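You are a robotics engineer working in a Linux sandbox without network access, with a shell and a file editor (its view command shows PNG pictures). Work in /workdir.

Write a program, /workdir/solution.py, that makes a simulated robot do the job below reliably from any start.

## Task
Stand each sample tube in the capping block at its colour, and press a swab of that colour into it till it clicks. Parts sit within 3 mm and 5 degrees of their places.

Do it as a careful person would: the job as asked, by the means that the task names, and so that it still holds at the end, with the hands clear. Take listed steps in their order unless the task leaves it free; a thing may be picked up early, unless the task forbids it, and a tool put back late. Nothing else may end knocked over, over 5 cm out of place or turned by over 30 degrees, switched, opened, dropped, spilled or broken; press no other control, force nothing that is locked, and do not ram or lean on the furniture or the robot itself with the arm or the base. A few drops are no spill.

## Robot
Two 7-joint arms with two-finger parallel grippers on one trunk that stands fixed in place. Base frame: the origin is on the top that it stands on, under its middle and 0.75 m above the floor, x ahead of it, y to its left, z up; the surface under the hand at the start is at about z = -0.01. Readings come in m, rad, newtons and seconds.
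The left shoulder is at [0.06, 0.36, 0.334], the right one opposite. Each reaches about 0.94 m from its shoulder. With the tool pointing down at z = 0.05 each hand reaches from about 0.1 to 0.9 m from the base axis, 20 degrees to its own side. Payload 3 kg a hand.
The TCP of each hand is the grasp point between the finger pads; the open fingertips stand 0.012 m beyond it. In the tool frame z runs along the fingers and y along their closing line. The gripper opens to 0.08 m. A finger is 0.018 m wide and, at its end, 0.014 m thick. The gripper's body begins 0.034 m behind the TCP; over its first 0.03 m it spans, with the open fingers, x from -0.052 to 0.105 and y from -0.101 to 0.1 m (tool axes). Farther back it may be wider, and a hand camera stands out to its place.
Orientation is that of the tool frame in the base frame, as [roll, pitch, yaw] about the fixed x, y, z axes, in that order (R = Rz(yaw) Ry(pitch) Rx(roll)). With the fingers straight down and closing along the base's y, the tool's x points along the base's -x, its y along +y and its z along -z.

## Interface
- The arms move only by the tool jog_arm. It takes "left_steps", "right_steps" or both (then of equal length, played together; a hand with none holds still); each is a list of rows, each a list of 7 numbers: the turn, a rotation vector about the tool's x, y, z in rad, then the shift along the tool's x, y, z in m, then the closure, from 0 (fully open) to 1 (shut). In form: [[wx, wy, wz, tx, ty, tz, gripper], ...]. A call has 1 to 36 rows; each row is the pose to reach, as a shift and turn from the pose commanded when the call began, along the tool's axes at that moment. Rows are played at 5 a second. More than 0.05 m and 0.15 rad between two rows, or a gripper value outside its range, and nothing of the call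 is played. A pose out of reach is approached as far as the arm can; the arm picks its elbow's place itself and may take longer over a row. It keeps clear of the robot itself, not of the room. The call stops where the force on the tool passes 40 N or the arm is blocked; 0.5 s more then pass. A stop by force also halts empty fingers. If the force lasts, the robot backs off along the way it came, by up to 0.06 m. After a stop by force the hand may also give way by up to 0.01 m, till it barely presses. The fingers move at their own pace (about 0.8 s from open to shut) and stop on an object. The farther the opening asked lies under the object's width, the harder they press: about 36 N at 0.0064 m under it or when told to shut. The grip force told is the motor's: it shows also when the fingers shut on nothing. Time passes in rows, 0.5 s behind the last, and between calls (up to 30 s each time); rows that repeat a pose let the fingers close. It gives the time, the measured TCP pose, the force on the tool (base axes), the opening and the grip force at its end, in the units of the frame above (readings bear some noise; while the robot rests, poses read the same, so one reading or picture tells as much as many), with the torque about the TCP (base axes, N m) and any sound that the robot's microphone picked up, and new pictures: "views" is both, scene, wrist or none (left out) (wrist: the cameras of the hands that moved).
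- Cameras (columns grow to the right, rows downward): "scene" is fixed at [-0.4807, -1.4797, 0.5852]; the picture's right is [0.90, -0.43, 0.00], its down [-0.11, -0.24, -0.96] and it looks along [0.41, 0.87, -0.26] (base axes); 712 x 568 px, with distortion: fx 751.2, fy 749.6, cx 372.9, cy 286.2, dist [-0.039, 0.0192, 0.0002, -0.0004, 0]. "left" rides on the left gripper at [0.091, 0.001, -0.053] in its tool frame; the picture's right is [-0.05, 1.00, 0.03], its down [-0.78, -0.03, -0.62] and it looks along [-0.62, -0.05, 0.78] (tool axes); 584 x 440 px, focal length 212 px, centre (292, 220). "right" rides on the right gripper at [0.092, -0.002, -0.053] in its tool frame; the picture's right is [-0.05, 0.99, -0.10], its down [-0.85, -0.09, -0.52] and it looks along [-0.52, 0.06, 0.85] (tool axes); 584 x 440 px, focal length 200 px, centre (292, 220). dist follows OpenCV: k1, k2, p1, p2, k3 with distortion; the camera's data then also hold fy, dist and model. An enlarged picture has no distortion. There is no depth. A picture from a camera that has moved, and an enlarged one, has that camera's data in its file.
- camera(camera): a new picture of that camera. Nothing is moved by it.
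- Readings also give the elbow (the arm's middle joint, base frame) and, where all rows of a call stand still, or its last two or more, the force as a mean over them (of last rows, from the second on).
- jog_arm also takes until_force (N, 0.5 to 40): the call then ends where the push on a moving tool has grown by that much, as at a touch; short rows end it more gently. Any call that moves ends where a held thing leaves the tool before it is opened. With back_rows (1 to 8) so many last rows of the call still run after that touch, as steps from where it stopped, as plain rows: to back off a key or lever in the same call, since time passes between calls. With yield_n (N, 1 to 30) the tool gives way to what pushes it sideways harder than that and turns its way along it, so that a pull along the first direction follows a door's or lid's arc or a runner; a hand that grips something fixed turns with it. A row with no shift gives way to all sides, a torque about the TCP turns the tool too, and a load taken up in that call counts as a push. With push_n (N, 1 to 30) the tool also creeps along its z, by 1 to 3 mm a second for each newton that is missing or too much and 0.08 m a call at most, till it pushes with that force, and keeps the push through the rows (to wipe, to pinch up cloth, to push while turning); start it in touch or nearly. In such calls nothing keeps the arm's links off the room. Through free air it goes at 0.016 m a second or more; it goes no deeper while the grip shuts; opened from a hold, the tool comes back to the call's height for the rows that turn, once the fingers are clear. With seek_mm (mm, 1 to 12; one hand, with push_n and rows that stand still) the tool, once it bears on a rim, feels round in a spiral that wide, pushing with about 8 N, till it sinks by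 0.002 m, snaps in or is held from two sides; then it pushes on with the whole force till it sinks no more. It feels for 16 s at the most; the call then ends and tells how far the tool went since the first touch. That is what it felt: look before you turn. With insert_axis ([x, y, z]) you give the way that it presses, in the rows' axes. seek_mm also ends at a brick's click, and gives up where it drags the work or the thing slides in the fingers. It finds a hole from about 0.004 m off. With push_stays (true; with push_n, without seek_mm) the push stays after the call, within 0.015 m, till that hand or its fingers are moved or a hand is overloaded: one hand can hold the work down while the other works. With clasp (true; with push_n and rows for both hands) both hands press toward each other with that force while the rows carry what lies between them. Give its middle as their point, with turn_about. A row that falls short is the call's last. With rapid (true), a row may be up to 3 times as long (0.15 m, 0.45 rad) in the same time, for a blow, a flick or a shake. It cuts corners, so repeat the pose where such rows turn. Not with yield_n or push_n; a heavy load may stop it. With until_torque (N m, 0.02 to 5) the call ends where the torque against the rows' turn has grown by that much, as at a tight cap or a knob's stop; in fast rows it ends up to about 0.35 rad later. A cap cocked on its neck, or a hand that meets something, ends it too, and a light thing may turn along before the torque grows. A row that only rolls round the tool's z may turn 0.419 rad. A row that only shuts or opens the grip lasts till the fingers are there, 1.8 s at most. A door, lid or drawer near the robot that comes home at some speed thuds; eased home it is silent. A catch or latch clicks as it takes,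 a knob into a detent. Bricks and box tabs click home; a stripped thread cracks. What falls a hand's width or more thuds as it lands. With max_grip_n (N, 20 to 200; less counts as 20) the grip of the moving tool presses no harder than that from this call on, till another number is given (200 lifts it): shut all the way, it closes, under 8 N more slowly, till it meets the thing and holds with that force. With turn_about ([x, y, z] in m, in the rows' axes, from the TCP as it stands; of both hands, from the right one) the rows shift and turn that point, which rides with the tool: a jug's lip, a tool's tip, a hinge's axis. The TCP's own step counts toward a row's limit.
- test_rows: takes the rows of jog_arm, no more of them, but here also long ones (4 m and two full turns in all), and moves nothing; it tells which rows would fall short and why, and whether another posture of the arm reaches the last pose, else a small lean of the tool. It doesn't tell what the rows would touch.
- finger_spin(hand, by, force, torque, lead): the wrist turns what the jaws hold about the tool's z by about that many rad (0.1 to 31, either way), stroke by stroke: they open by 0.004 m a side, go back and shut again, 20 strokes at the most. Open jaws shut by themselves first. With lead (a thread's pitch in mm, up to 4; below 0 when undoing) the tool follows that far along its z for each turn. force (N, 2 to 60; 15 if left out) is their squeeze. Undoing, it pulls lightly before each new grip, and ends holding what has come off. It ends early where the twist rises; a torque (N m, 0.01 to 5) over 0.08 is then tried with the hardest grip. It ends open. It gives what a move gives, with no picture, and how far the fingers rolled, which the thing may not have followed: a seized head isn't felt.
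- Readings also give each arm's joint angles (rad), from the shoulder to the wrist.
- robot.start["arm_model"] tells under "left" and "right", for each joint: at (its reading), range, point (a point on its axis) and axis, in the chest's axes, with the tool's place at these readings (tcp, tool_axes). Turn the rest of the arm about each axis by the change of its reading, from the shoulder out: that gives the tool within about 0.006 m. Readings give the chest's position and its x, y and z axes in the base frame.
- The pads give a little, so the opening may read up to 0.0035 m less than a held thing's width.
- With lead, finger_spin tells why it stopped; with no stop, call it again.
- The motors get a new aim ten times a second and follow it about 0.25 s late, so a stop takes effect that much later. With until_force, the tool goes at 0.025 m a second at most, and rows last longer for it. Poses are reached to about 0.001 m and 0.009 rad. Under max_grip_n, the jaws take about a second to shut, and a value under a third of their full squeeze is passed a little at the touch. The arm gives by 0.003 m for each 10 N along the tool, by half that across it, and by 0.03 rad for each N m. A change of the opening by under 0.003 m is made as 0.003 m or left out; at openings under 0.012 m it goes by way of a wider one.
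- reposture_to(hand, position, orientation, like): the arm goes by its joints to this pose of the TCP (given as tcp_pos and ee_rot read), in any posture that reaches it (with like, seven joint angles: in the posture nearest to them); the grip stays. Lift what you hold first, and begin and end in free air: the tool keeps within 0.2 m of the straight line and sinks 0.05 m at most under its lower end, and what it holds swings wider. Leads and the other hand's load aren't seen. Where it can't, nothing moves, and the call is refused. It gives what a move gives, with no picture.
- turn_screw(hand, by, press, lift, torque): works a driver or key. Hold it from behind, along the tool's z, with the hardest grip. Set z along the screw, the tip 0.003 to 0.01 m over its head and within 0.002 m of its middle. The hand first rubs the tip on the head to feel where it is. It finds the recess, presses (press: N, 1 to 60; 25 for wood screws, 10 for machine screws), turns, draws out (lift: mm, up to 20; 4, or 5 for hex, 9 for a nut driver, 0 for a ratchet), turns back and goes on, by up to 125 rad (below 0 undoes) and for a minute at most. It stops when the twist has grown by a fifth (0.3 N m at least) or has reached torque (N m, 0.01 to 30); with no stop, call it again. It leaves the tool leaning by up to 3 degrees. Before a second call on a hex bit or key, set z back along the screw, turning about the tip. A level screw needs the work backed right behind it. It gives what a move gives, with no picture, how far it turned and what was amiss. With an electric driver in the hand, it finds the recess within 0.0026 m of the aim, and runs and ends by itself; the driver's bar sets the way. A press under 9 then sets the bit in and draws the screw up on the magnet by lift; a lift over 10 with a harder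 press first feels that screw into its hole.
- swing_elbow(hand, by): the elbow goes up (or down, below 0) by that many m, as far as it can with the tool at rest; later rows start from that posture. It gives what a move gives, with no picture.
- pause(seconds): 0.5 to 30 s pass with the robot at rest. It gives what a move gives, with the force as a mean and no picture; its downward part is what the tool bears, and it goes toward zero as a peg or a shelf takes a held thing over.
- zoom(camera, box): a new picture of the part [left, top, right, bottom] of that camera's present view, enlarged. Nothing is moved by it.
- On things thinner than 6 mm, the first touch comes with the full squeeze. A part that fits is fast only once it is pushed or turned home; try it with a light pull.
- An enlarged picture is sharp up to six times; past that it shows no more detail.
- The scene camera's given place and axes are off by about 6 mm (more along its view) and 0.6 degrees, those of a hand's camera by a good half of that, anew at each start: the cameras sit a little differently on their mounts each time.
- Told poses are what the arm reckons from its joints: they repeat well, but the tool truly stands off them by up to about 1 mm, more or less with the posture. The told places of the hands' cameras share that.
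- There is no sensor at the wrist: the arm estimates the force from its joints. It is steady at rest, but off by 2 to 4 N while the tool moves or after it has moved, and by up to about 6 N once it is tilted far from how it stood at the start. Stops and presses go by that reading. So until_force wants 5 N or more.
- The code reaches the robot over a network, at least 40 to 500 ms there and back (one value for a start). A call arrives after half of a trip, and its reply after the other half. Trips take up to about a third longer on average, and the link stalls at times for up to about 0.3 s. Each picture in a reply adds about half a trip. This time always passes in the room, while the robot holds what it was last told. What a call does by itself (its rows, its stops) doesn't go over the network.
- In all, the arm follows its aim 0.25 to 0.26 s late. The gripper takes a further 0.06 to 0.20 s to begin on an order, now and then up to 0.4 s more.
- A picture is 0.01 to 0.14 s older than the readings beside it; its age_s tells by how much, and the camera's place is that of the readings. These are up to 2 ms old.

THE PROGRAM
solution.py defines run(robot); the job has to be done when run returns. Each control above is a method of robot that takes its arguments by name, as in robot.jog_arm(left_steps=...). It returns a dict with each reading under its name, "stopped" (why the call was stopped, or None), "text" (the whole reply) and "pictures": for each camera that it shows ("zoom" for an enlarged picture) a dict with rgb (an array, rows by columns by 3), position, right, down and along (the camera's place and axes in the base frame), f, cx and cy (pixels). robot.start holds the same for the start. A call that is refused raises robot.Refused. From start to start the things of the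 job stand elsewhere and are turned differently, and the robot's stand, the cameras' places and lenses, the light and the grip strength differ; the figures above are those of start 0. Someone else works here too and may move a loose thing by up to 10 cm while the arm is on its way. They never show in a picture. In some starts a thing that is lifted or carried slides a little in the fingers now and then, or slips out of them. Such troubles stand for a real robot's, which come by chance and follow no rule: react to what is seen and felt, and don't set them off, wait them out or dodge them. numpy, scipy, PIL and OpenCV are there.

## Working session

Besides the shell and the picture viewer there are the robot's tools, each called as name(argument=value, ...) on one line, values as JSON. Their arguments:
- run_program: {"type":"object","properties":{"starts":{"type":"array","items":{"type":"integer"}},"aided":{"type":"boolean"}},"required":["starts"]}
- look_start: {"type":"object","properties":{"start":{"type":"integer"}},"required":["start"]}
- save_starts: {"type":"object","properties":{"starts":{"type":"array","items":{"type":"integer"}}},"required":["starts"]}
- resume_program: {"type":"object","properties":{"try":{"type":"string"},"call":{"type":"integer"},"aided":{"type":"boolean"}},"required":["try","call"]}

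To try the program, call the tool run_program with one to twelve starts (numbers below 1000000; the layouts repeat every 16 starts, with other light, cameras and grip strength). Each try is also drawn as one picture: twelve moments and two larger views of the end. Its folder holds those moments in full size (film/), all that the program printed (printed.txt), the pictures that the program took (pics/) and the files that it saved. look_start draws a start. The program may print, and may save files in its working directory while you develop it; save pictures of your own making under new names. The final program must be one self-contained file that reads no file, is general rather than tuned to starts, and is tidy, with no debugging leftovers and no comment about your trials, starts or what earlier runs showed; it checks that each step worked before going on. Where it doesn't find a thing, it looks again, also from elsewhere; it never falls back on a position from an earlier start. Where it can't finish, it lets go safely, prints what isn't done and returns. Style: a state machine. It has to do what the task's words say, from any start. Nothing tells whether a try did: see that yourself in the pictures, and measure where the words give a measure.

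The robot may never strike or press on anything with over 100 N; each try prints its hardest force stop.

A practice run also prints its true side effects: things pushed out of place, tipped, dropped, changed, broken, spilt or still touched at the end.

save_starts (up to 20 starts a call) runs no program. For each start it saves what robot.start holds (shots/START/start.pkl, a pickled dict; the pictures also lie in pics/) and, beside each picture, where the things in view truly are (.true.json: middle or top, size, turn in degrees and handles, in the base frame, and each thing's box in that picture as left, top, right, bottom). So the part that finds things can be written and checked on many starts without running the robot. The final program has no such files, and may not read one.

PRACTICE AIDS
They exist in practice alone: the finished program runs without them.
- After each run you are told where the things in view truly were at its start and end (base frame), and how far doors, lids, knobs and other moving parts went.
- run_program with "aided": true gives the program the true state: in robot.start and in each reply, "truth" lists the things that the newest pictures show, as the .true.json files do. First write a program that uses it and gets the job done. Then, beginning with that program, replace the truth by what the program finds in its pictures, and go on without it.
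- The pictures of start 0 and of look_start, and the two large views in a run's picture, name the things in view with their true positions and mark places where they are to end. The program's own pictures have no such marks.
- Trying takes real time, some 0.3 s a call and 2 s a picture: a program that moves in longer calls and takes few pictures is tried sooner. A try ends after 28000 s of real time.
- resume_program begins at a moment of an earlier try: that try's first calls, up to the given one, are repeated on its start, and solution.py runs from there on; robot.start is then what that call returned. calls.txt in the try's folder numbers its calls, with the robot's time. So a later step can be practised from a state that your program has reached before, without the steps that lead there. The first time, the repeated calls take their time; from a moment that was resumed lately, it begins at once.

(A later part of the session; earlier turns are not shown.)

run_program(starts=[132,136,137,138,139,140,141,142,143,144,145,146])

```text
start 132: the program ran to its end; ended at 618 s after 364 calls; force stops 0; side effects: none; picture: runs/034_start132/film.png
truly, at the start (base frame, m): red sample tube middle [0.175, -0.254, 0.048], turned -177.0 degrees; blue sample tube middle [0.225, -0.266, 0.048], turned -86.0 degrees; green sample tube middle [0.185, -0.212, 0.048], turned 139.0 degrees; red sample tube middle [0.194, -0.169, 0.048], turned -14.0 degrees; blue sample tube middle [0.235, -0.223, 0.048], turned -13.0 degrees; green sample tube middle [0.245, -0.18, 0.048], turned -121.0 degrees; red capped swab middle [0.295, 0.205, 0.064], turned 145.0 degrees; blue capped swab middle [0.27, 0.241, 0.064], turned 27.0 degrees; green capped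 swab middle [0.363, 0.198, 0.064], turned 89.0 degrees; red capped swab middle [0.338, 0.234, 0.064], turned -72.0 degrees; blue capped swab middle [0.313, 0.271, 0.064], turned 73.0 degrees; green capped swab middle [0.32, 0.169, 0.064], turned -49.0 degrees; leaflet middle [0.541, -0.091, 0.125], turned -96.0 degrees; taped carton of sample tubes middle [0.599, 0.477, 0.072], turned -91.0 degrees; white swab holder middle [0.316, 0.22, 0.043], turned 125.0 degrees; white tube holder middle [0.21, -0.217, 0.006], turned 77.0 degrees
truly, at the end (base frame, m): red sample tube middle [0.172, 0.033, 0.048], turned -157.0 degrees; blue sample tube middle [0.168, -0.005, 0.048], turned -85.0 degrees; green sample tube middle [0.177, 0.074, 0.048], turned 150.0 degrees; red sample tube middle [0.187, 0.153, 0.048], turned 35.0 degrees; blue sample tube middle [0.182, 0.113, 0.048], turned -3.0 degrees; green sample tube middle [0.163, -0.046, 0.048], turned -119.0 degrees; red capped swab middle [0.172, 0.033, 0.068], turned 155.0 degrees; blue capped swab middle [0.168, -0.005, 0.068], turned 26.0 degrees; green capped swab middle [0.177, 0.074, 0.068], turned 109.0 degrees; red capped swab middle [0.187, 0.153, 0.068], turned -53.0 degrees; blue capped swab middle [0.182, 0.113, 0.068], turned 71.0 degrees; green capped swab middle [0.163, -0.046, 0.068], turned -38.0 degrees
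Done: all tubes stand at their colours, and all swabs have clicked.

start 136: the program ran to its end; ended at 711 s after 444 calls; force stops 0; side effects: none; picture: runs/034_start136/film.png
truly, at the start (base frame, m): red sample tube middle [0.255, 0.408, 0.055], turned -108.0 degrees; blue sample tube middle [0.205, 0.396, 0.055], turned 10.0 degrees; green sample tube middle [0.266, 0.366, 0.055], turned 62.0 degrees; red sample tube middle [0.225, 0.311, 0.055], turned 143.0 degrees; blue sample tube middle [0.276, 0.323, 0.055], turned 110.0 degrees; green sample tube middle [0.215, 0.353, 0.055], turned 21.0 degrees; red capped swab middle [0.086, -0.226, 0.071], turned -63.0 degrees; blue capped swab middle [0.133, -0.203, 0.071], turned -63.0 degrees; green capped swab middle [0.046, -0.148, 0.071], turned -113.0 degrees; red capped swab middle [0.113, -0.163, 0.071], turned -83.0 degrees; blue capped swab middle [0.066, -0.187, 0.071], turned -63.0 degrees; green capped swab middle [0.093, -0.124, 0.071], turned 18.0 degrees; leaflet middle [0.57, -0.059, 0.131], turned -93.0 degrees; taped carton of sample tubes middle [0.646, 0.531, 0.079], turned -98.0 degrees; white tube holder middle [0.24, 0.36, 0.013], turned -76.0 degrees
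truly, at the end (base frame, m): red sample tube middle [0.214, 0.064, 0.055], turned -138.0 degrees; blue sample tube middle [0.21, 0.025, 0.055], turned 90.0 degrees; green sample tube middle [0.216, 0.104, 0.055], turned 41.0 degrees; red sample tube middle [0.223, 0.184, 0.055], turned 143.0 degrees; blue sample tube middle [0.221, 0.145, 0.055], turned 104.0 degrees; green sample tube middle [0.207, -0.015, 0.055], turned 11.0 degrees; red capped swab middle [0.214, 0.064, 0.075], turned 167.0 degrees; blue capped swab middle [0.221, 0.145, 0.075], turned 164.0 degrees; green capped swab middle [0.216, 0.104, 0.075], turned -82.0 degrees; red capped swab middle [0.223, 0.184, 0.075], turned 105.0 degrees; blue capped swab middle [0.21, 0.025, 0.075], turned -40.0 degrees; green capped swab middle [0.207, -0.015, 0.075], turned 37.0 degrees
PRESS_SWAB: the plug of the blue swab did not enter the tube
Done: all tubes stand at their colours, and all swabs have clicked.

start 137: the program ran to its end; ended at 652 s after 370 calls; force stops 0; side effects: none; picture: runs/034_start137/film.png
truly, at the start (base frame, m): red sample tube middle [0.218, -0.053, 0.048], turned -137.0 degrees; blue sample tube middle [0.204, -0.003, 0.048], turned 49.0 degrees; green sample tube middle [0.119, -0.026, 0.048], turned 109.0 degrees; red sample tube middle [0.175, -0.065, 0.048], turned -67.0 degrees; blue sample tube middle [0.133, -0.076, 0.048], turned 43.0 degrees; green sample tube middle [0.161, -0.015, 0.048], turned 74.0 degrees; red capped swab middle [0.401, 0.134, 0.064], turned 4.0 degrees; blue capped swab middle [0.431, 0.217, 0.064], turned -113.0 degrees; green capped swab middle [0.45, 0.117, 0.064], turned -36.0 degrees; red capped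 swab middle [0.465, 0.158, 0.064], turned -33.0 degrees; blue capped swab middle [0.416, 0.176, 0.064], turned 20.0 degrees; green capped swab middle [0.48, 0.199, 0.064], turned 157.0 degrees; leaflet middle [0.573, 0.001, 0.125], turned -140.0 degrees; white swab holder middle [0.44, 0.167, 0.043], turned -110.0 degrees
truly, at the end (base frame, m): red sample tube middle [0.328, 0.265, 0.048], turned -127.0 degrees; blue sample tube middle [0.299, 0.236, 0.048], turned 52.0 degrees; green sample tube middle [0.185, 0.125, 0.048], turned 109.0 degrees; red sample tube middle [0.242, 0.179, 0.048], turned -66.0 degrees; blue sample tube middle [0.213, 0.152, 0.048], turned 13.0 degrees; green sample tube middle [0.27, 0.209, 0.048], turned 74.0 degrees; red capped swab middle [0.328, 0.264, 0.068], turned -17.0 degrees; blue capped swab middle [0.213, 0.152, 0.068], turned -92.0 degrees; green capped swab middle [0.185, 0.125, 0.068], turned 32.0 degrees; red capped swab middle [0.242, 0.179, 0.068], turned -54.0 degrees; blue capped swab middle [0.299, 0.236, 0.068], turned 50.0 degrees; green capped swab middle [0.27, 0.209, 0.068], turned 136.0 degrees
Done: all tubes stand at their colours, and all swabs have clicked.

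start 138: the program ran to its end; ended at 608 s after 374 calls; force stops 0; side effects: none; picture: runs/034_start138/film.png
truly, at the start (base frame, m): red sample tube middle [0.471, 0.351, 0.048], turned 122.0 degrees; blue sample tube middle [0.473, 0.419, 0.048], turned -86.0 degrees; green sample tube middle [0.505, 0.378, 0.048], turned -142.0 degrees; red sample tube middle [0.438, 0.392, 0.048], turned 179.0 degrees; blue sample tube middle [0.436, 0.324, 0.048], turned 50.0 degrees; green sample tube middle [0.404, 0.364, 0.048], turned 46.0 degrees; red capped swab middle [0.252, 0.005, 0.064], turned 71.0 degrees; blue capped swab middle [0.292, -0.028, 0.064], turned -31.0 degrees; green capped swab middle [0.31, 0.072, 0.064], turned 47.0 degrees; red capped swab middle [0.32, 0.005, 0.064], turned -94.0 degrees; blue capped swab middle [0.281, 0.039, 0.064], turned -140.0 degrees; green capped swab middle [0.349, 0.038, 0.064], turned -28.0 degrees; leaflet middle [0.58, 0.042, 0.124], turned -131.0 degrees; white tube holder middle [0.455, 0.371, 0.006], turned -141.0 degrees; white swab holder middle [0.301, 0.022, 0.043], turned -131.0 degrees
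truly, at the end (base frame, m): red sample tube middle [0.362, 0.299, 0.048], turned 112.0 degrees; blue sample tube middle [0.252, 0.183, 0.048], turned -137.0 degrees; green sample tube middle [0.226, 0.154, 0.048], turned 169.0 degrees; red sample tube middle [0.28, 0.212, 0.048], turned 140.0 degrees; blue sample tube middle [0.335, 0.271, 0.048], turned 60.0 degrees; green sample tube middle [0.307, 0.242, 0.048], turned 46.0 degrees; red capped swab middle [0.362, 0.299, 0.068], turned 171.0 degrees; blue capped swab middle [0.335, 0.271, 0.068], turned -21.0 degrees; green capped swab middle [0.307, 0.241, 0.068], turned 46.0 degrees; red capped swab middle [0.28, 0.212, 0.068], turned -82.0 degrees; blue capped swab middle [0.252, 0.183, 0.068], turned -129.0 degrees; green capped swab middle [0.226, 0.154, 0.068], turned -7.0 degrees
Done: all tubes stand at their colours, and all swabs have clicked.

start 139: the program ran to its end; ended at 671 s after 387 calls; force stops 0; side effects: none; picture: runs/034_start139/film.png
truly, at the start (base frame, m): red sample tube middle [0.155, -0.021, 0.055], turned 91.0 degrees; blue sample tube middle [0.116, 0.058, 0.055], turned 115.0 degrees; green sample tube middle [0.201, 0.002, 0.055], turned -14.0 degrees; red sample tube middle [0.135, 0.018, 0.055], turned -138.0 degrees; blue sample tube middle [0.162, 0.081, 0.055], turned 161.0 degrees; green sample tube middle [0.182, 0.041, 0.055], turned -91.0 degrees; red capped swab middle [0.408, -0.516, 0.071], turned -87.0 degrees; blue capped swab middle [0.457, -0.469, 0.071], turned -139.0 degrees; green capped swab middle [0.403, -0.428, 0.071], turned 136.0 degrees; red capped swab middle [0.46, -0.513, 0.071], turned 51.0 degrees; blue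 capped swab middle [0.405, -0.472, 0.071], turned -87.0 degrees; green capped swab middle [0.455, -0.426, 0.071], turned -10.0 degrees; leaflet middle [0.581, -0.084, 0.132], turned -85.0 degrees; white swab holder middle [0.431, -0.471, 0.05], turned -87.0 degrees
truly, at the end (base frame, m): red sample tube middle [0.277, -0.225, 0.055], turned 101.0 degrees; blue sample tube middle [0.272, -0.145, 0.055], turned 115.0 degrees; green sample tube middle [0.275, -0.185, 0.055], turned -25.0 degrees; red sample tube middle [0.268, -0.105, 0.055], turned -127.0 degrees; blue sample tube middle [0.28, -0.264, 0.055], turned 163.0 degrees; green sample tube middle [0.284, -0.304, 0.055], turned -91.0 degrees; red capped swab middle [0.277, -0.225, 0.076], turned -26.0 degrees; blue capped swab middle [0.28, -0.264, 0.076], turned -128.0 degrees; green capped swab middle [0.275, -0.185, 0.076], turned -175.0 degrees; red capped swab middle [0.268, -0.105, 0.076], turned 121.0 degrees; blue capped swab middle [0.272, -0.144, 0.076], turned 25.0 degrees; green capped swab middle [0.284, -0.304, 0.076], turned 11.0 degrees
Done: all tubes stand at their colours, and all swabs have clicked.

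start 140: the program ran to its end; ended at 589 s after 351 calls; force stops 0; side effects: none; picture: runs/034_start140/film.png
truly, at the start (base frame, m): red sample tube middle [0.368, 0.26, 0.047], turned -33.0 degrees; blue sample tube middle [0.345, 0.345, 0.047], turned -43.0 degrees; green sample tube middle [0.356, 0.302, 0.047], turned 93.0 degrees; red sample tube middle [0.318, 0.246, 0.047], turned 65.0 degrees; blue sample tube middle [0.295, 0.331, 0.047], turned 104.0 degrees; green sample tube middle [0.306, 0.289, 0.047], turned -22.0 degrees; red capped swab middle [0.067, -0.206, 0.063], turned -123.0 degrees; blue capped swab middle [0.111, -0.234, 0.063], turned -123.0 degrees; green capped swab middle [0.116, -0.132, 0.063], turned -123.0 degrees; red capped swab middle [0.135, -0.198, 0.063], turned -123.0 degrees; blue capped swab middle [0.091, -0.169, 0.063], turned -123.0 degrees; green capped swab middle [0.159, -0.161, 0.063], turned -123.0 degrees; leaflet middle [0.588, 0.017, 0.123], turned -101.0 degrees; white tube holder middle [0.331, 0.296, 0.005], turned -75.0 degrees; taped carton of sample tubes middle [0.592, 0.53, 0.071], turned -83.0 degrees
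truly, at the end (base frame, m): red sample tube middle [0.227, 0.17, 0.047], turned -25.0 degrees; blue sample tube middle [0.225, 0.009, 0.047], turned -43.0 degrees; green sample tube middle [0.224, -0.031, 0.047], turned 92.0 degrees; red sample tube middle [0.224, 0.05, 0.047], turned 64.0 degrees; blue sample tube middle [0.227, 0.129, 0.047], turned 104.0 degrees; green sample tube middle [0.226, 0.089, 0.047], turned -21.0 degrees; red capped swab middle [0.224, 0.05, 0.067], turned -143.0 degrees; blue capped swab middle [0.225, 0.009, 0.067], turned -71.0 degrees; green capped swab middle [0.224, -0.031, 0.067], turned -103.0 degrees; red capped swab middle [0.227, 0.17, 0.067], turned 175.0 degrees; blue capped swab middle [0.227, 0.129, 0.067], turned -94.0 degrees; green capped swab middle [0.226, 0.089, 0.067], turned -103.0 degrees
Done: all tubes stand at their colours, and all swabs have clicked.

start 141: the program ran to its end; ended at 626 s after 387 calls; force stops 0; side effects: none; picture: runs/034_start141/film.png
truly, at the start (base frame, m): red sample tube middle [0.326, 0.431, 0.05], turned 117.0 degrees; blue sample tube middle [0.377, 0.44, 0.05], turned 48.0 degrees; green sample tube middle [0.369, 0.483, 0.05], turned 87.0 degrees; red sample tube middle [0.318, 0.474, 0.05], turned -148.0 degrees; blue sample tube middle [0.385, 0.397, 0.05], turned -28.0 degrees; green sample tube middle [0.334, 0.387, 0.05], turned -8.0 degrees; red capped swab middle [0.106, 0.007, 0.066], turned 44.0 degrees; blue capped swab middle [0.158, 0.011, 0.066], turned 88.0 degrees; green capped swab middle [0.099, 0.094, 0.066], turned 123.0 degrees; red capped swab middle [0.103, 0.051, 0.066], turned 65.0 degrees; blue capped swab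 middle [0.154, 0.055, 0.066], turned 70.0 degrees; green capped swab middle [0.151, 0.099, 0.066], turned 160.0 degrees; leaflet middle [0.574, 0.218, 0.127], turned -92.0 degrees; taped carton of sample tubes middle [0.636, 0.67, 0.074], turned -92.0 degrees; white tube holder middle [0.352, 0.435, 0.008], turned -80.0 degrees
truly, at the end (base frame, m): red sample tube middle [0.251, 0.314, 0.05], turned 167.0 degrees; blue sample tube middle [0.241, 0.154, 0.05], turned 70.0 degrees; green sample tube middle [0.238, 0.114, 0.05], turned 8.0 degrees; red sample tube middle [0.244, 0.194, 0.05], turned 143.0 degrees; blue sample tube middle [0.249, 0.273, 0.05], turned -17.0 degrees; green sample tube middle [0.246, 0.233, 0.05], turned -7.0 degrees; red capped swab middle [0.251, 0.314, 0.07], turned 33.0 degrees; blue capped swab middle [0.248, 0.273, 0.07], turned 89.0 degrees; green capped swab middle [0.238, 0.114, 0.07], turned 153.0 degrees; red capped swab middle [0.244, 0.194, 0.07], turned 66.0 degrees; blue capped swab middle [0.241, 0.154, 0.07], turned 61.0 degrees; green capped swab middle [0.246, 0.233, 0.07], turned 161.0 degrees
Done: all tubes stand at their colours, and all swabs have clicked.

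start 142: the program ran to its end; ended at 662 s after 365 calls; force stops 0; side effects: none; picture: runs/034_start142/film.png
truly, at the start (base frame, m): red sample tube middle [0.37, 0.326, 0.047], turned 111.0 degrees; blue sample tube middle [0.318, 0.323, 0.047], turned 129.0 degrees; green sample tube middle [0.373, 0.282, 0.047], turned -106.0 degrees; red sample tube middle [0.321, 0.279, 0.047], turned -124.0 degrees; blue sample tube middle [0.376, 0.239, 0.047], turned 20.0 degrees; green sample tube middle [0.324, 0.235, 0.047], turned -107.0 degrees; red capped swab middle [0.141, -0.205, 0.063], turned -74.0 degrees; blue capped swab middle [0.219, -0.139, 0.063], turned -154.0 degrees; green capped swab middle [0.17, -0.122, 0.063], turned -109.0 degrees; red capped swab middle [0.205, -0.18, 0.063], turned -91.0 degrees; blue capped swab middle [0.156, -0.163, 0.063], turned 10.0 degrees; green capped swab middle [0.19, -0.222, 0.063], turned -52.0 degrees; leaflet middle [0.603, -0.013, 0.124], turned -93.0 degrees; taped carton of sample tubes middle [0.612, 0.506, 0.071], turned -88.0 degrees; white tube holder middle [0.347, 0.281, 0.005], turned -86.0 degrees
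truly, at the end (base frame, m): red sample tube middle [0.223, 0.174, 0.047], turned 120.0 degrees; blue sample tube middle [0.211, 0.014, 0.047], turned 129.0 degrees; green sample tube middle [0.208, -0.026, 0.047], turned -111.0 degrees; red sample tube middle [0.214, 0.055, 0.047], turned -120.0 degrees; blue sample tube middle [0.22, 0.135, 0.047], turned 29.0 degrees; green sample tube middle [0.217, 0.094, 0.047], turned -107.0 degrees; red capped swab middle [0.214, 0.055, 0.067], turned -52.0 degrees; blue capped swab middle [0.22, 0.135, 0.067], turned -145.0 degrees; green capped swab middle [0.217, 0.094, 0.067], turned -98.0 degrees; red capped swab middle [0.223, 0.174, 0.067], turned -83.0 degrees; blue capped swab middle [0.211, 0.014, 0.067], turned 19.0 degrees; green capped swab middle [0.208, -0.026, 0.067], turned -40.0 degrees
Done: all tubes stand at their colours, and all swabs have clicked.

start 143: the program ran to its end; ended at 623 s after 376 calls; force stops 0; side effects: none; picture: runs/034_start143/film.png
truly, at the start (base frame, m): red sample tube middle [0.389, -0.333, 0.048], turned 117.0 degrees; blue sample tube middle [0.379, -0.376, 0.048], turned -117.0 degrees; green sample tube middle [0.338, -0.322, 0.048], turned 42.0 degrees; red sample tube middle [0.329, -0.365, 0.048], turned -121.0 degrees; blue sample tube middle [0.37, -0.419, 0.048], turned 77.0 degrees; green sample tube middle [0.32, -0.408, 0.048], turned -90.0 degrees; red capped swab middle [0.14, 0.097, 0.064], turned 40.0 degrees; blue capped swab middle [0.192, 0.101, 0.064], turned -91.0 degrees; red capped swab middle [0.185, 0.188, 0.064], turned 76.0 degrees; blue capped swab middle [0.137, 0.141, 0.064], turned -16.0 degrees;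 green capped swab middle [0.189, 0.145, 0.064], turned 147.0 degrees; leaflet middle [0.545, -0.031, 0.125], turned -99.0 degrees; white tube holder middle [0.354, -0.37, 0.006], turned -102.0 degrees; taped carton of sample tubes middle [0.588, 0.374, 0.072], turned -91.0 degrees
truly, at the end (base frame, m): red sample tube middle [0.225, 0.012, 0.048], turned 176.0 degrees; blue sample tube middle [0.224, -0.028, 0.048], turned -48.0 degrees; green sample tube middle [0.223, -0.069, 0.048], turned 42.0 degrees; red sample tube middle [0.223, -0.107, 0.048], turned -115.0 degrees; blue sample tube middle [0.222, -0.147, 0.048], turned 137.0 degrees; green sample tube middle [0.22, -0.187, 0.048], turned 121.0 degrees; red capped swab middle [0.225, 0.012, 0.069], turned 30.0 degrees; blue capped swab middle [0.224, -0.028, 0.069], turned -101.0 degrees; green capped swab middle [0.22, -0.187, 0.069], turned 172.0 degrees; red capped swab middle [0.223, -0.107, 0.069], turned 67.0 degrees; blue capped swab middle [0.222, -0.147, 0.069], turned -45.0 degrees; green capped swab middle [0.223, -0.069, 0.069], turned 137.0 degrees
Done: all tubes stand at their colours, and all swabs have clicked.

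start 144: the program ran to its end; ended at 674 s after 362 calls; force stops 0; side effects: none; picture: runs/034_start144/film.png
truly, at the start (base frame, m): red sample tube middle [0.335, -0.315, 0.046], turned 54.0 degrees; blue sample tube middle [0.333, -0.271, 0.046], turned 4.0 degrees; green sample tube middle [0.283, -0.317, 0.046], turned -173.0 degrees; red sample tube middle [0.281, -0.273, 0.046], turned 66.0 degrees; blue sample tube middle [0.336, -0.359, 0.046], turned -13.0 degrees; green sample tube middle [0.284, -0.361, 0.046], turned -88.0 degrees; red capped swab middle [0.125, 0.171, 0.062], turned -128.0 degrees; blue capped swab middle [0.192, 0.155, 0.062], turned -128.0 degrees; green capped swab middle [0.105, 0.21, 0.062], turned 116.0 degrees; red capped swab middle [0.171, 0.195, 0.062], turned -152.0 degrees; blue capped swab middle [0.145, 0.132, 0.062], turned 82.0 degrees; green capped swab middle [0.151, 0.234, 0.062], turned 57.0 degrees; leaflet middle [0.622, -0.048, 0.123], turned -90.0 degrees; white tube holder middle [0.309, -0.316, 0.004], turned -88.0 degrees; taped carton of sample tubes middle [0.616, 0.389, 0.07], turned -92.0 degrees
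truly, at the end (base frame, m): red sample tube middle [0.23, -0.115, 0.046], turned 53.0 degrees; blue sample tube middle [0.228, -0.036, 0.046], turned 5.0 degrees; green sample tube middle [0.229, -0.076, 0.046], turned 176.0 degrees; red sample tube middle [0.229, 0.004, 0.046], turned 75.0 degrees; blue sample tube middle [0.23, -0.155, 0.046], turned -15.0 degrees; green sample tube middle [0.231, -0.195, 0.046], turned -89.0 degrees; red capped swab middle [0.229, 0.004, 0.066], turned -149.0 degrees; blue capped swab middle [0.23, -0.155, 0.066], turned -150.0 degrees; green capped swab middle [0.229, -0.076, 0.066], turned 97.0 degrees; red capped swab middle [0.23, -0.115, 0.066], turned -173.0 degrees; blue capped swab middle [0.228, -0.036, 0.066], turned 62.0 degrees; green capped swab middle [0.231, -0.195, 0.066], turned 138.0 degrees
Done: all tubes stand at their colours, and all swabs have clicked.

start 145: the program ran to its end; ended at 704 s after 454 calls; force stops 0; side effects: none; picture: runs/034_start145/film.png
truly, at the start (base frame, m): blue sample tube middle [0.135, -0.163, 0.051], turned -88.0 degrees; green sample tube middle [0.092, -0.135, 0.051], turned -153.0 degrees; red sample tube middle [0.111, -0.2, 0.051], turned 88.0 degrees; blue sample tube middle [0.068, -0.172, 0.051], turned -55.0 degrees; green sample tube middle [0.116, -0.098, 0.051], turned 155.0 degrees; red capped swab middle [0.279, 0.404, 0.067], turned 93.0 degrees; blue capped swab middle [0.229, 0.358, 0.067], turned 174.0 degrees; green capped swab middle [0.227, 0.402, 0.067], turned 103.0 degrees; red capped swab middle [0.283, 0.316, 0.067], turned -93.0 degrees; blue capped swab middle [0.281, 0.36, 0.067], turned 163.0 degrees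; green capped swab middle [0.231, 0.314, 0.067], turned 104.0 degrees; leaflet middle [0.555, 0.153, 0.127], turned -85.0 degrees; white swab holder middle [0.255, 0.359, 0.046], turned 93.0 degrees; taped carton of sample tubes middle [0.568, 0.612, 0.075], turned -88.0 degrees
truly, at the end (base frame, m): red sample tube middle [0.219, 0.231, 0.051], turned -36.0 degrees; blue sample tube middle [0.22, 0.192, 0.051], turned -45.0 degrees; green sample tube middle [0.219, 0.032, 0.051], turned -134.0 degrees; red sample tube middle [0.218, 0.111, 0.051], turned 117.0 degrees; blue sample tube middle [0.218, 0.071, 0.051], turned -114.0 degrees; green sample tube middle [0.219, 0.152, 0.051], turned 147.0 degrees; red capped swab middle [0.219, 0.231, 0.071], turned 92.0 degrees; blue capped swab middle [0.218, 0.071, 0.071], turned 154.0 degrees; green capped swab middle [0.219, 0.032, 0.071], turned 63.0 degrees; red capped swab middle [0.219, 0.111, 0.071], turned -95.0 degrees; blue capped swab middle [0.22, 0.192, 0.071], turned 154.0 degrees; green capped swab middle [0.219, 0.152, 0.071], turned 86.0 degrees
CARRY: stopped in row 6 (right hand): the held thing left the tool; the commanded pose is now the measured one
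Done: all tubes stand at their colours, and all swabs have clicked.

start 146: the program ran to its end; ended at 607 s after 345 calls; force stops 0; side effects: none; picture: runs/034_start146/film.png
truly, at the start (base frame, m): red sample tube middle [0.435, 0.464, 0.046], turned 80.0 degrees; blue sample tube middle [0.397, 0.499, 0.046], turned 175.0 degrees; green sample tube middle [0.374, 0.4, 0.046], turned 171.0 degrees; red sample tube middle [0.404, 0.432, 0.046], turned -74.0 degrees; blue sample tube middle [0.367, 0.467, 0.046], turned 0.0 degrees; green sample tube middle [0.336, 0.436, 0.046], turned -31.0 degrees; red capped swab middle [0.181, 0.066, 0.062], turned 156.0 degrees; blue capped swab middle [0.146, -0.03, 0.062], turned 53.0 degrees; green capped swab middle [0.113, 0.01, 0.062], turned 48.0 degrees; red capped swab middle [0.18, -0.002, 0.062], turned 43.0 degrees; blue capped swab middle [0.147, 0.038, 0.062], turned -141.0 degrees; green capped swab middle [0.214, 0.026, 0.062], turned 84.0 degrees; leaflet middle [0.557, 0.075, 0.123], turned -135.0 degrees; white tube holder middle [0.385, 0.45, 0.004], turned -133.0 degrees
truly, at the end (base frame, m): red sample tube middle [0.292, 0.194, 0.046], turned -1.0 degrees; blue sample tube middle [0.263, 0.166, 0.046], turned 104.0 degrees; green sample tube middle [0.32, 0.222, 0.046], turned 161.0 degrees; red sample tube middle [0.377, 0.277, 0.046], turned -103.0 degrees; blue sample tube middle [0.348, 0.249, 0.046], turned -51.0 degrees; green sample tube middle [0.233, 0.139, 0.046], turned -112.0 degrees; red capped swab middle [0.292, 0.194, 0.067], turned 148.0 degrees; blue capped swab middle [0.348, 0.249, 0.067], turned 134.0 degrees; green capped swab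 middle [0.233, 0.139, 0.067], turned 40.0 degrees; red capped swab middle [0.377, 0.277, 0.067], turned 104.0 degrees; blue capped swab middle [0.263, 0.166, 0.067], turned -142.0 degrees; green capped swab middle [0.32, 0.222, 0.067], turned 81.0 degrees
Done: all tubes stand at their colours, and all swabs have clicked.
```

View /workdir/runs/034_start136/film.png

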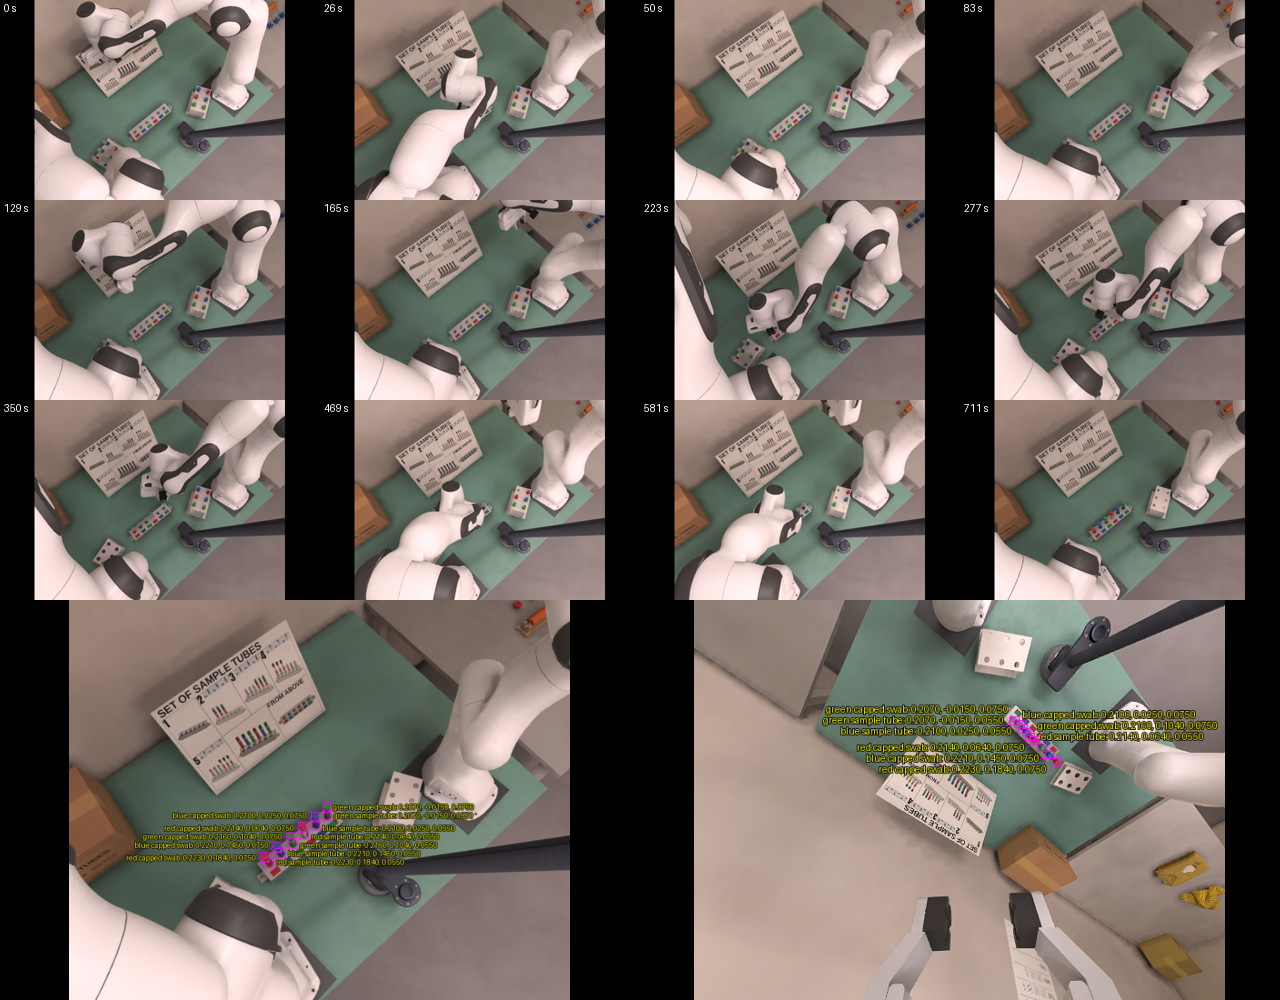

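View /workdir/runs/034_start145/film.png

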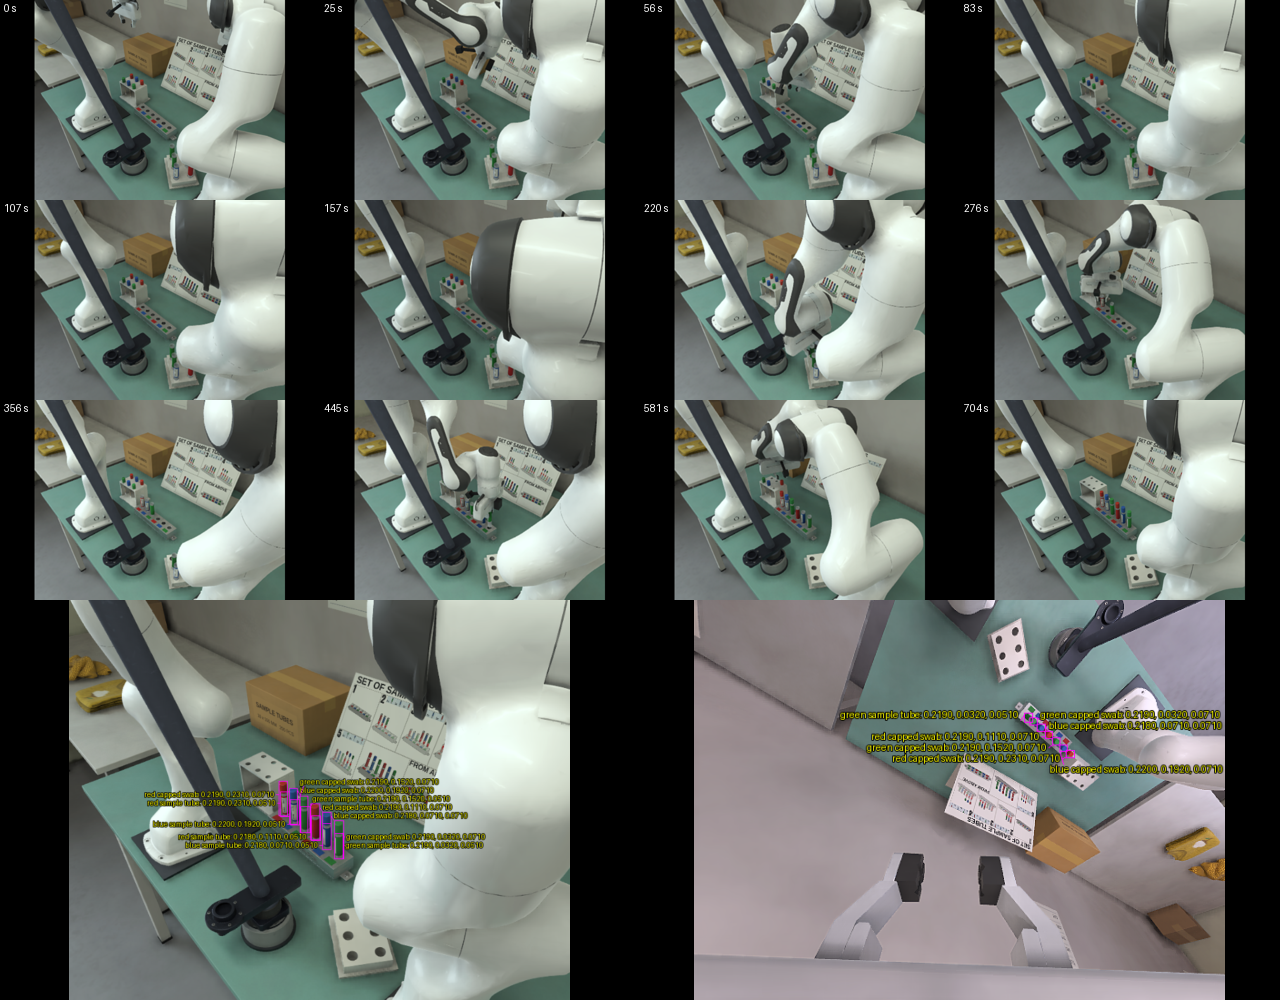

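resume_program(try="033_start132", call=136)

```text
start 132: the program crashed; ended at 237 s after 0 calls; force stops 0; side effects: none; picture: runs/035_start132/film.png
truly, at the start (base frame, m): red sample tube middle [0.175, -0.254, 0.048], turned -177.0 degrees; blue sample tube middle [0.225, -0.266, 0.048], turned -86.0 degrees; green sample tube middle [0.185, -0.212, 0.048], turned 139.0 degrees; red sample tube middle [0.194, -0.169, 0.048], turned -14.0 degrees; blue sample tube middle [0.235, -0.223, 0.048], turned -13.0 degrees; green sample tube middle [0.245, -0.18, 0.048], turned -121.0 degrees; red capped swab middle [0.295, 0.205, 0.064], turned 145.0 degrees; blue capped swab middle [0.27, 0.241, 0.064], turned 27.0 degrees; green capped swab middle [0.363, 0.198, 0.064], turned 89.0 degrees; red capped swab middle [0.338, 0.234, 0.064], turned -72.0 degrees; blue capped swab middle [0.313, 0.271, 0.064], turned 73.0 degrees; green capped swab middle [0.32, 0.169, 0.064], turned -49.0 degrees; leaflet middle [0.541, -0.091, 0.125], turned -96.0 degrees; taped carton of sample tubes middle [0.599, 0.477, 0.072], turned -91.0 degrees; white swab holder middle [0.316, 0.22, 0.043], turned 125.0 degrees; white tube holder middle [0.21, -0.217, 0.006], turned 77.0 degrees
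truly, at the end (base frame, m): red sample tube middle [0.175, -0.254, 0.048], turned -177.0 degrees; blue sample tube middle [0.225, -0.266, 0.048], turned -86.0 degrees; green sample tube middle [0.178, 0.073, 0.048], turned 150.0 degrees; red sample tube middle [0.268, -0.052, 0.001], turned -46.0 degrees; blue sample tube middle [0.182, 0.113, 0.048], turned -3.0 degrees; green sample tube middle [0.245, -0.18, 0.048], turned -121.0 degrees; red capped swab middle [0.295, 0.205, 0.064], turned 145.0 degrees; blue capped swab middle [0.27, 0.241, 0.064], turned 27.0 degrees; green capped swab middle [0.363, 0.198, 0.064], turned 89.0 degrees; red capped swab middle [0.338, 0.234, 0.064], turned -72.0 degrees; blue capped swab middle [0.313, 0.271, 0.064], turned 73.0 degrees; green capped swab middle [0.32, 0.169, 0.064], turned -49.0 degrees; white tube holder middle [0.21, -0.217, 0.006], turned 77.0 degrees; leaflet middle [0.541, -0.091, 0.125], turned -96.0 degrees; white swab holder middle [0.316, 0.22, 0.043], turned 125.0 degrees
Traceback (most recent call last):
  File "solution.py", line 1926, in run
    Job(robot).run()
    ~~~^^^^^^^
  File "solution.py", line 1429, in __init__
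    self.arms = [Arm(robot, "left"), Arm(robot, "right")]
                 ~~~^^^^^^^^^^^^^^^
  File "solution.py", line 862, in __init__
    self.camera = Camera(robot, name, lambda: self.pose)
                  ~~~~~~^^^^^^^^^^^^^^^^^^^^^^^^^^^^^^^^
  File "solution.py", line 293, in __init__
    self.first_view = View(robot.start["pictures"][name], self)
                           ~~~~~~~~~~~~~~~~~~~~~~~^^^^^^
KeyError: 'left'
```

```bash
cd /workdir && python3 - <<'E'
import cv2,glob,numpy as np
ims=[]
for d in sorted(glob.glob('runs/034_*')):
    f=sorted(glob.glob(d+'/film/*'))
    for k in (f[0],f[-1]):
        im=cv2.imread(k); im=cv2.resize(im,(330,int(330*im.shape[0]/im.shape[1])),interpolation=cv2.INTER_AREA)
        cv2.putText(im,d[-3:]+' '+k.split('_')[-1][:-4],(3,14),0,0.5,(0,255,255),1); ims.append(im)
h=min(i.shape[0] for i in ims)
cv2.imwrite('pics/firstlast_034.png',np.vstack([np.hstack([i[:h] for i in ims[k:k+6]]) for k in range(0,24,6)]))
E
```

```text
(no output)
```

View /workdir/pics/firstlast_034.png

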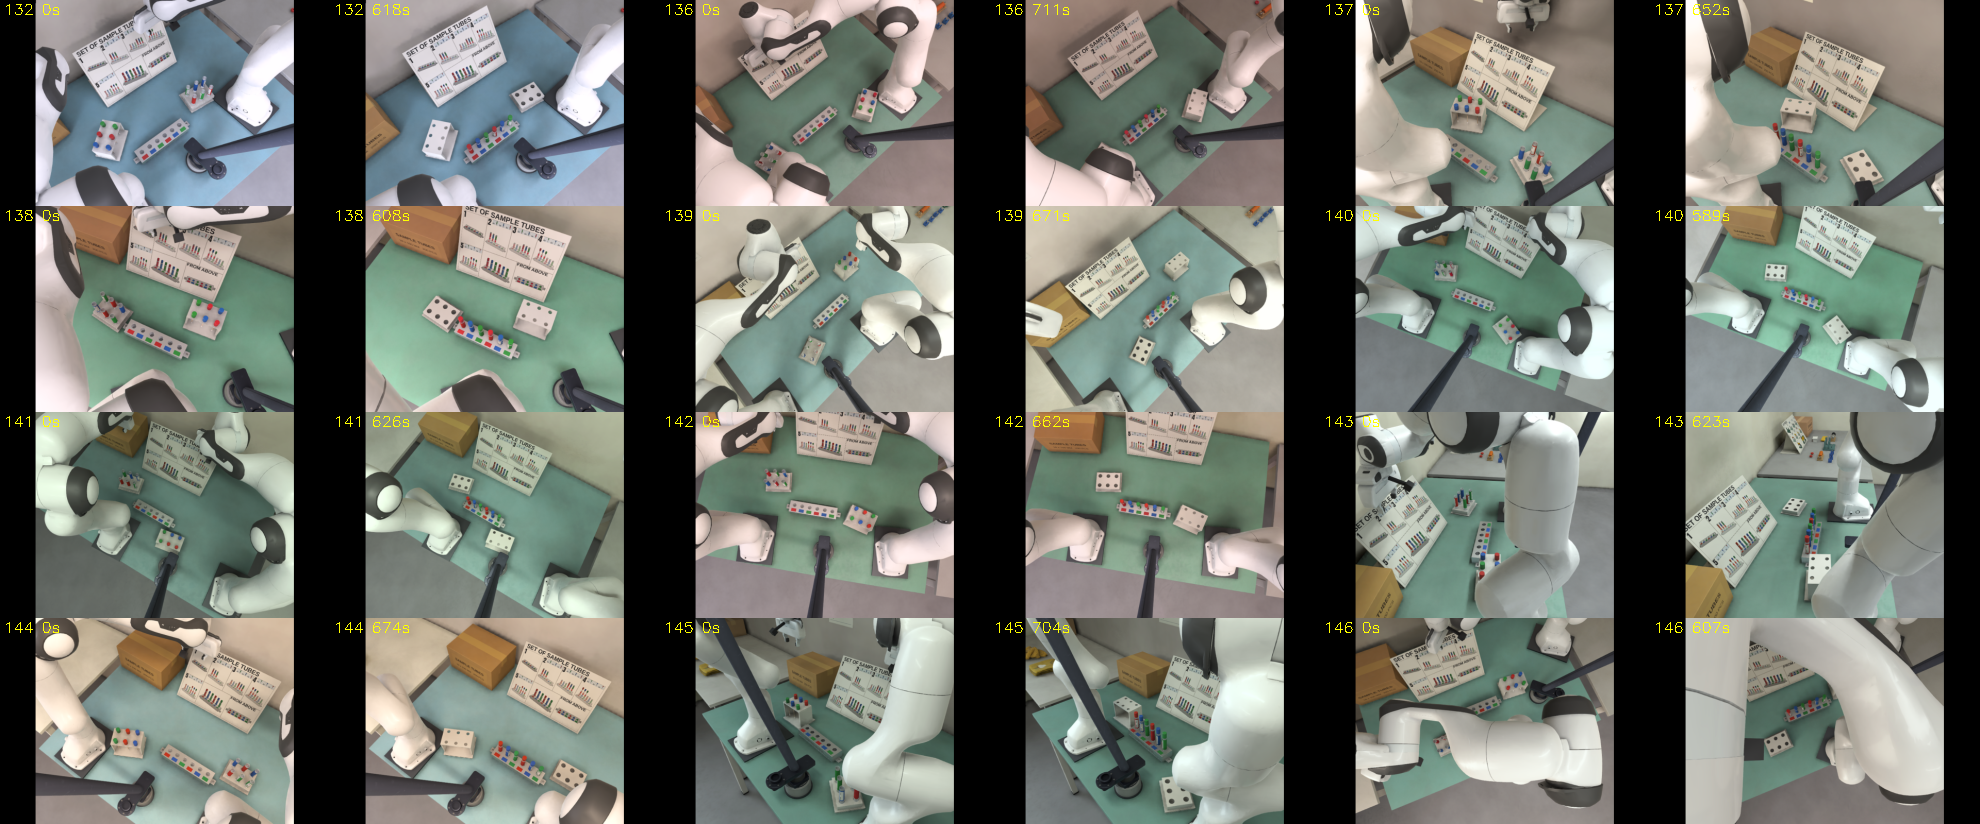

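```bash
cd /workdir && tail -12 runs/029_start123/solution.py | cut -c1-200; cat >> solution.py <<'E'


_run = run
def run(robot):
    for name in ("left", "right", "scene"):
        robot.start["pictures"].update(robot.camera(camera=name)["pictures"])
    _run(robot)
    import resource; print("peak MB", resource.getrusage(0).ru_maxrss // 1024)
E
```

```text
    axis=np.array([-np.sin(np.radians(60)),-0.05,0.5]); axis/=np.linalg.norm(axis)
    def go(shift,n,label):
        nonlocal r
        A=R.from_euler('xyz',r['right_ee_rot']).as_matrix()
        r=robot.jog_arm(right_steps=[[0,0,0,*map(float,(shift*(k+1)/n)@A),1] for k in range(n)])
        z=robot.zoom(camera='right',box=[117,60,467,380]); im=z['pictures']['zoom']['rgb'][...,::-1].copy()
        T={t['name']:t for t in z['truth'] if ('swab holder' in t['name']) or ('green capped' in t['name'] and t['centre'][0]>0.29)}
        print(label,r['right_tcp_pos'],r['right_force'],r['stopped'],[(t['centre'],t['yaw'],t['tilt']) for t in T.values()])
        im=cv2.resize(im,(350,264)); cv2.putText(im,label,(3,16),0,0.6,(0,255,255),2); ims.append(im)
    for k in range(7): go(axis*0.085/7,3,f'a{k}')
    for k in range(5): go(np.array([0,0,0.02]),2,f'u{k}')
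    cv2.imwrite('sheet.png',np.vstack([np.hstack(ims[k:k+4]) for k in range(0,12,4)]))
```

resume_program(try="033_start132", call=153)

```text
start 132: the program ran to its end; ended at 1043 s after 484 calls; force stops 0; side effects: none; picture: runs/036_start132/film.png
truly, at the start (base frame, m): red sample tube middle [0.175, -0.254, 0.048], turned -177.0 degrees; blue sample tube middle [0.225, -0.266, 0.048], turned -86.0 degrees; green sample tube middle [0.185, -0.212, 0.048], turned 139.0 degrees; red sample tube middle [0.194, -0.169, 0.048], turned -14.0 degrees; blue sample tube middle [0.235, -0.223, 0.048], turned -13.0 degrees; green sample tube middle [0.245, -0.18, 0.048], turned -121.0 degrees; red capped swab middle [0.295, 0.205, 0.064], turned 145.0 degrees; blue capped swab middle [0.27, 0.241, 0.064], turned 27.0 degrees; green capped swab middle [0.363, 0.198, 0.064], turned 89.0 degrees; red capped swab middle [0.338, 0.234, 0.064], turned -72.0 degrees; blue capped swab middle [0.313, 0.271, 0.064], turned 73.0 degrees; green capped swab middle [0.32, 0.169, 0.064], turned -49.0 degrees; leaflet middle [0.541, -0.091, 0.125], turned -96.0 degrees; taped carton of sample tubes middle [0.599, 0.477, 0.072], turned -91.0 degrees; white swab holder middle [0.316, 0.22, 0.043], turned 125.0 degrees; white tube holder middle [0.21, -0.217, 0.006], turned 77.0 degrees
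truly, at the end (base frame, m): red sample tube middle [0.172, 0.033, 0.048], turned 174.0 degrees; blue sample tube middle [0.168, -0.005, 0.048], turned -86.0 degrees; green sample tube middle [0.178, 0.073, 0.048], turned 151.0 degrees; red sample tube middle [0.187, 0.152, 0.048], turned 168.0 degrees; blue sample tube middle [0.183, 0.114, 0.048], turned -3.0 degrees; green sample tube middle [0.164, -0.046, 0.048], turned -141.0 degrees; red capped swab middle [0.172, 0.033, 0.068], turned 157.0 degrees; blue capped swab middle [0.168, -0.005, 0.068], turned 26.0 degrees; green capped swab middle [0.178, 0.073, 0.068], turned 45.0 degrees; red capped swab middle [0.187, 0.152, 0.068], turned -53.0 degrees; blue capped swab middle [0.183, 0.114, 0.068], turned 83.0 degrees; green capped swab middle [0.164, -0.046, 0.068], turned -101.0 degrees
CARRY: stopped in row 7 (right hand): the held thing left the tool; the commanded pose is now the measured one
CARRY: stopped in row 7 (right hand): the held thing left the tool; the commanded pose is now the measured one
Done: all tubes stand at their colours, and all swabs have clicked.
peak MB 333
```

```bash
cd /workdir && cp /tmp/final_034.py solution.py && cmp solution.py runs/034_start146/solution.py && echo restored
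```

```text
restored
```

View /workdir/runs/036_start132/film.png

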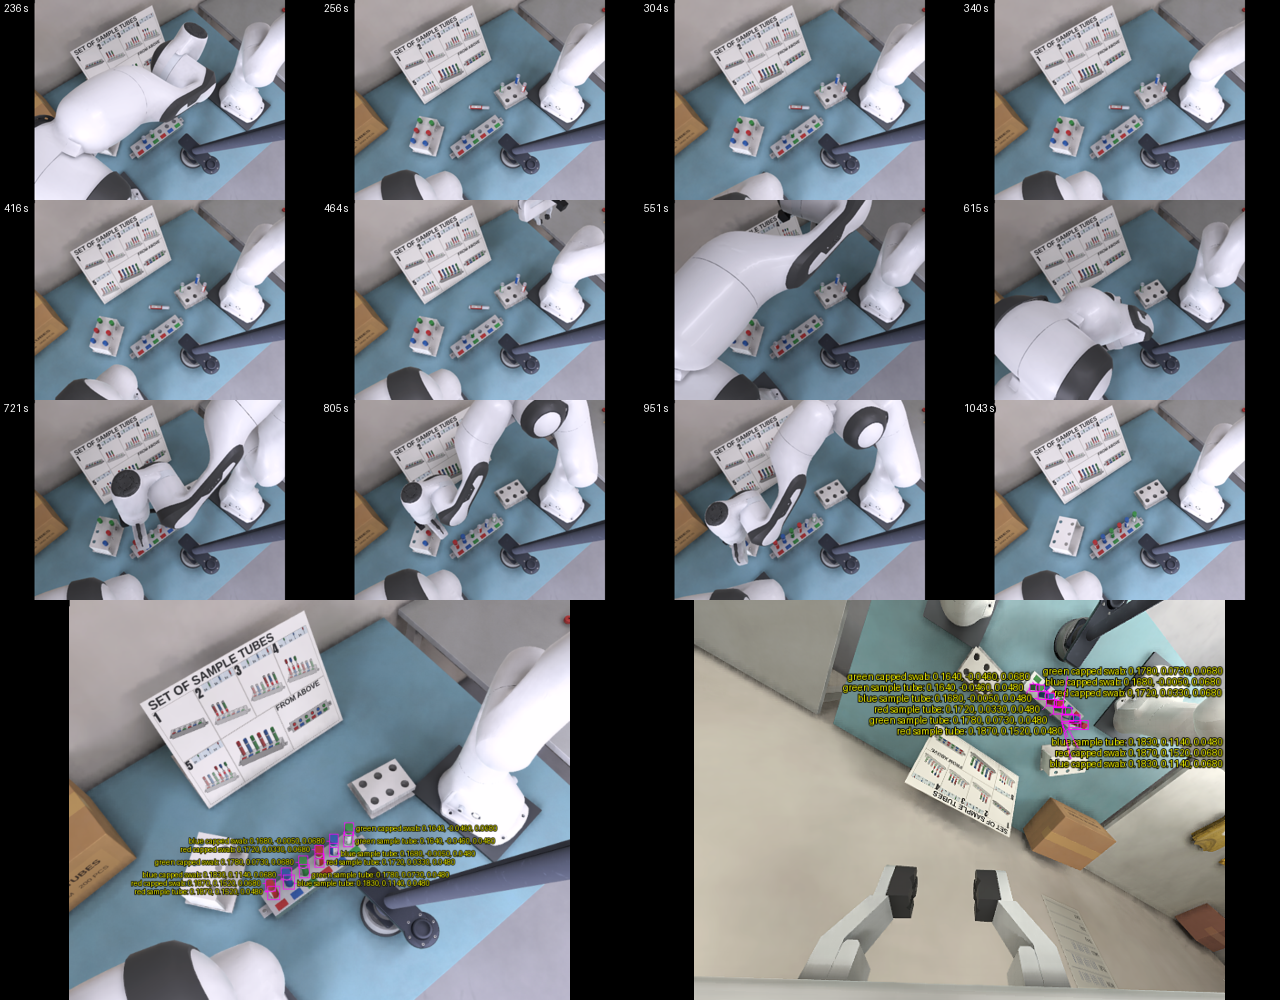

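```bash
cd /workdir && tail -5 solution.py && cmp solution.py runs/034_start146/solution.py && echo "identical to the tried file"; python3 - <<'E'
import ast,re
s=open('solution.py').read(); t=ast.parse(s)
names=[n.name for n in ast.walk(t) if isinstance(n,(ast.FunctionDef,ast.ClassDef))]+[x.id for n in t.body if isinstance(n,ast.Assign) for x in ast.walk(n) if isinstance(x,ast.Name) and isinstance(x.ctx,ast.Store)]+[a.asname or a.name for n in t.body if isinstance(n,(ast.Import,ast.ImportFrom)) for a in n.names]
print('used once:',[n for n in names if len(re.findall(r'\b'+n+r'\b',s,re.I))<2])
E
```

```text
        return State.DONE


def run(robot):
    Job(robot).run()
identical to the tried file
used once: ['__str__']
```

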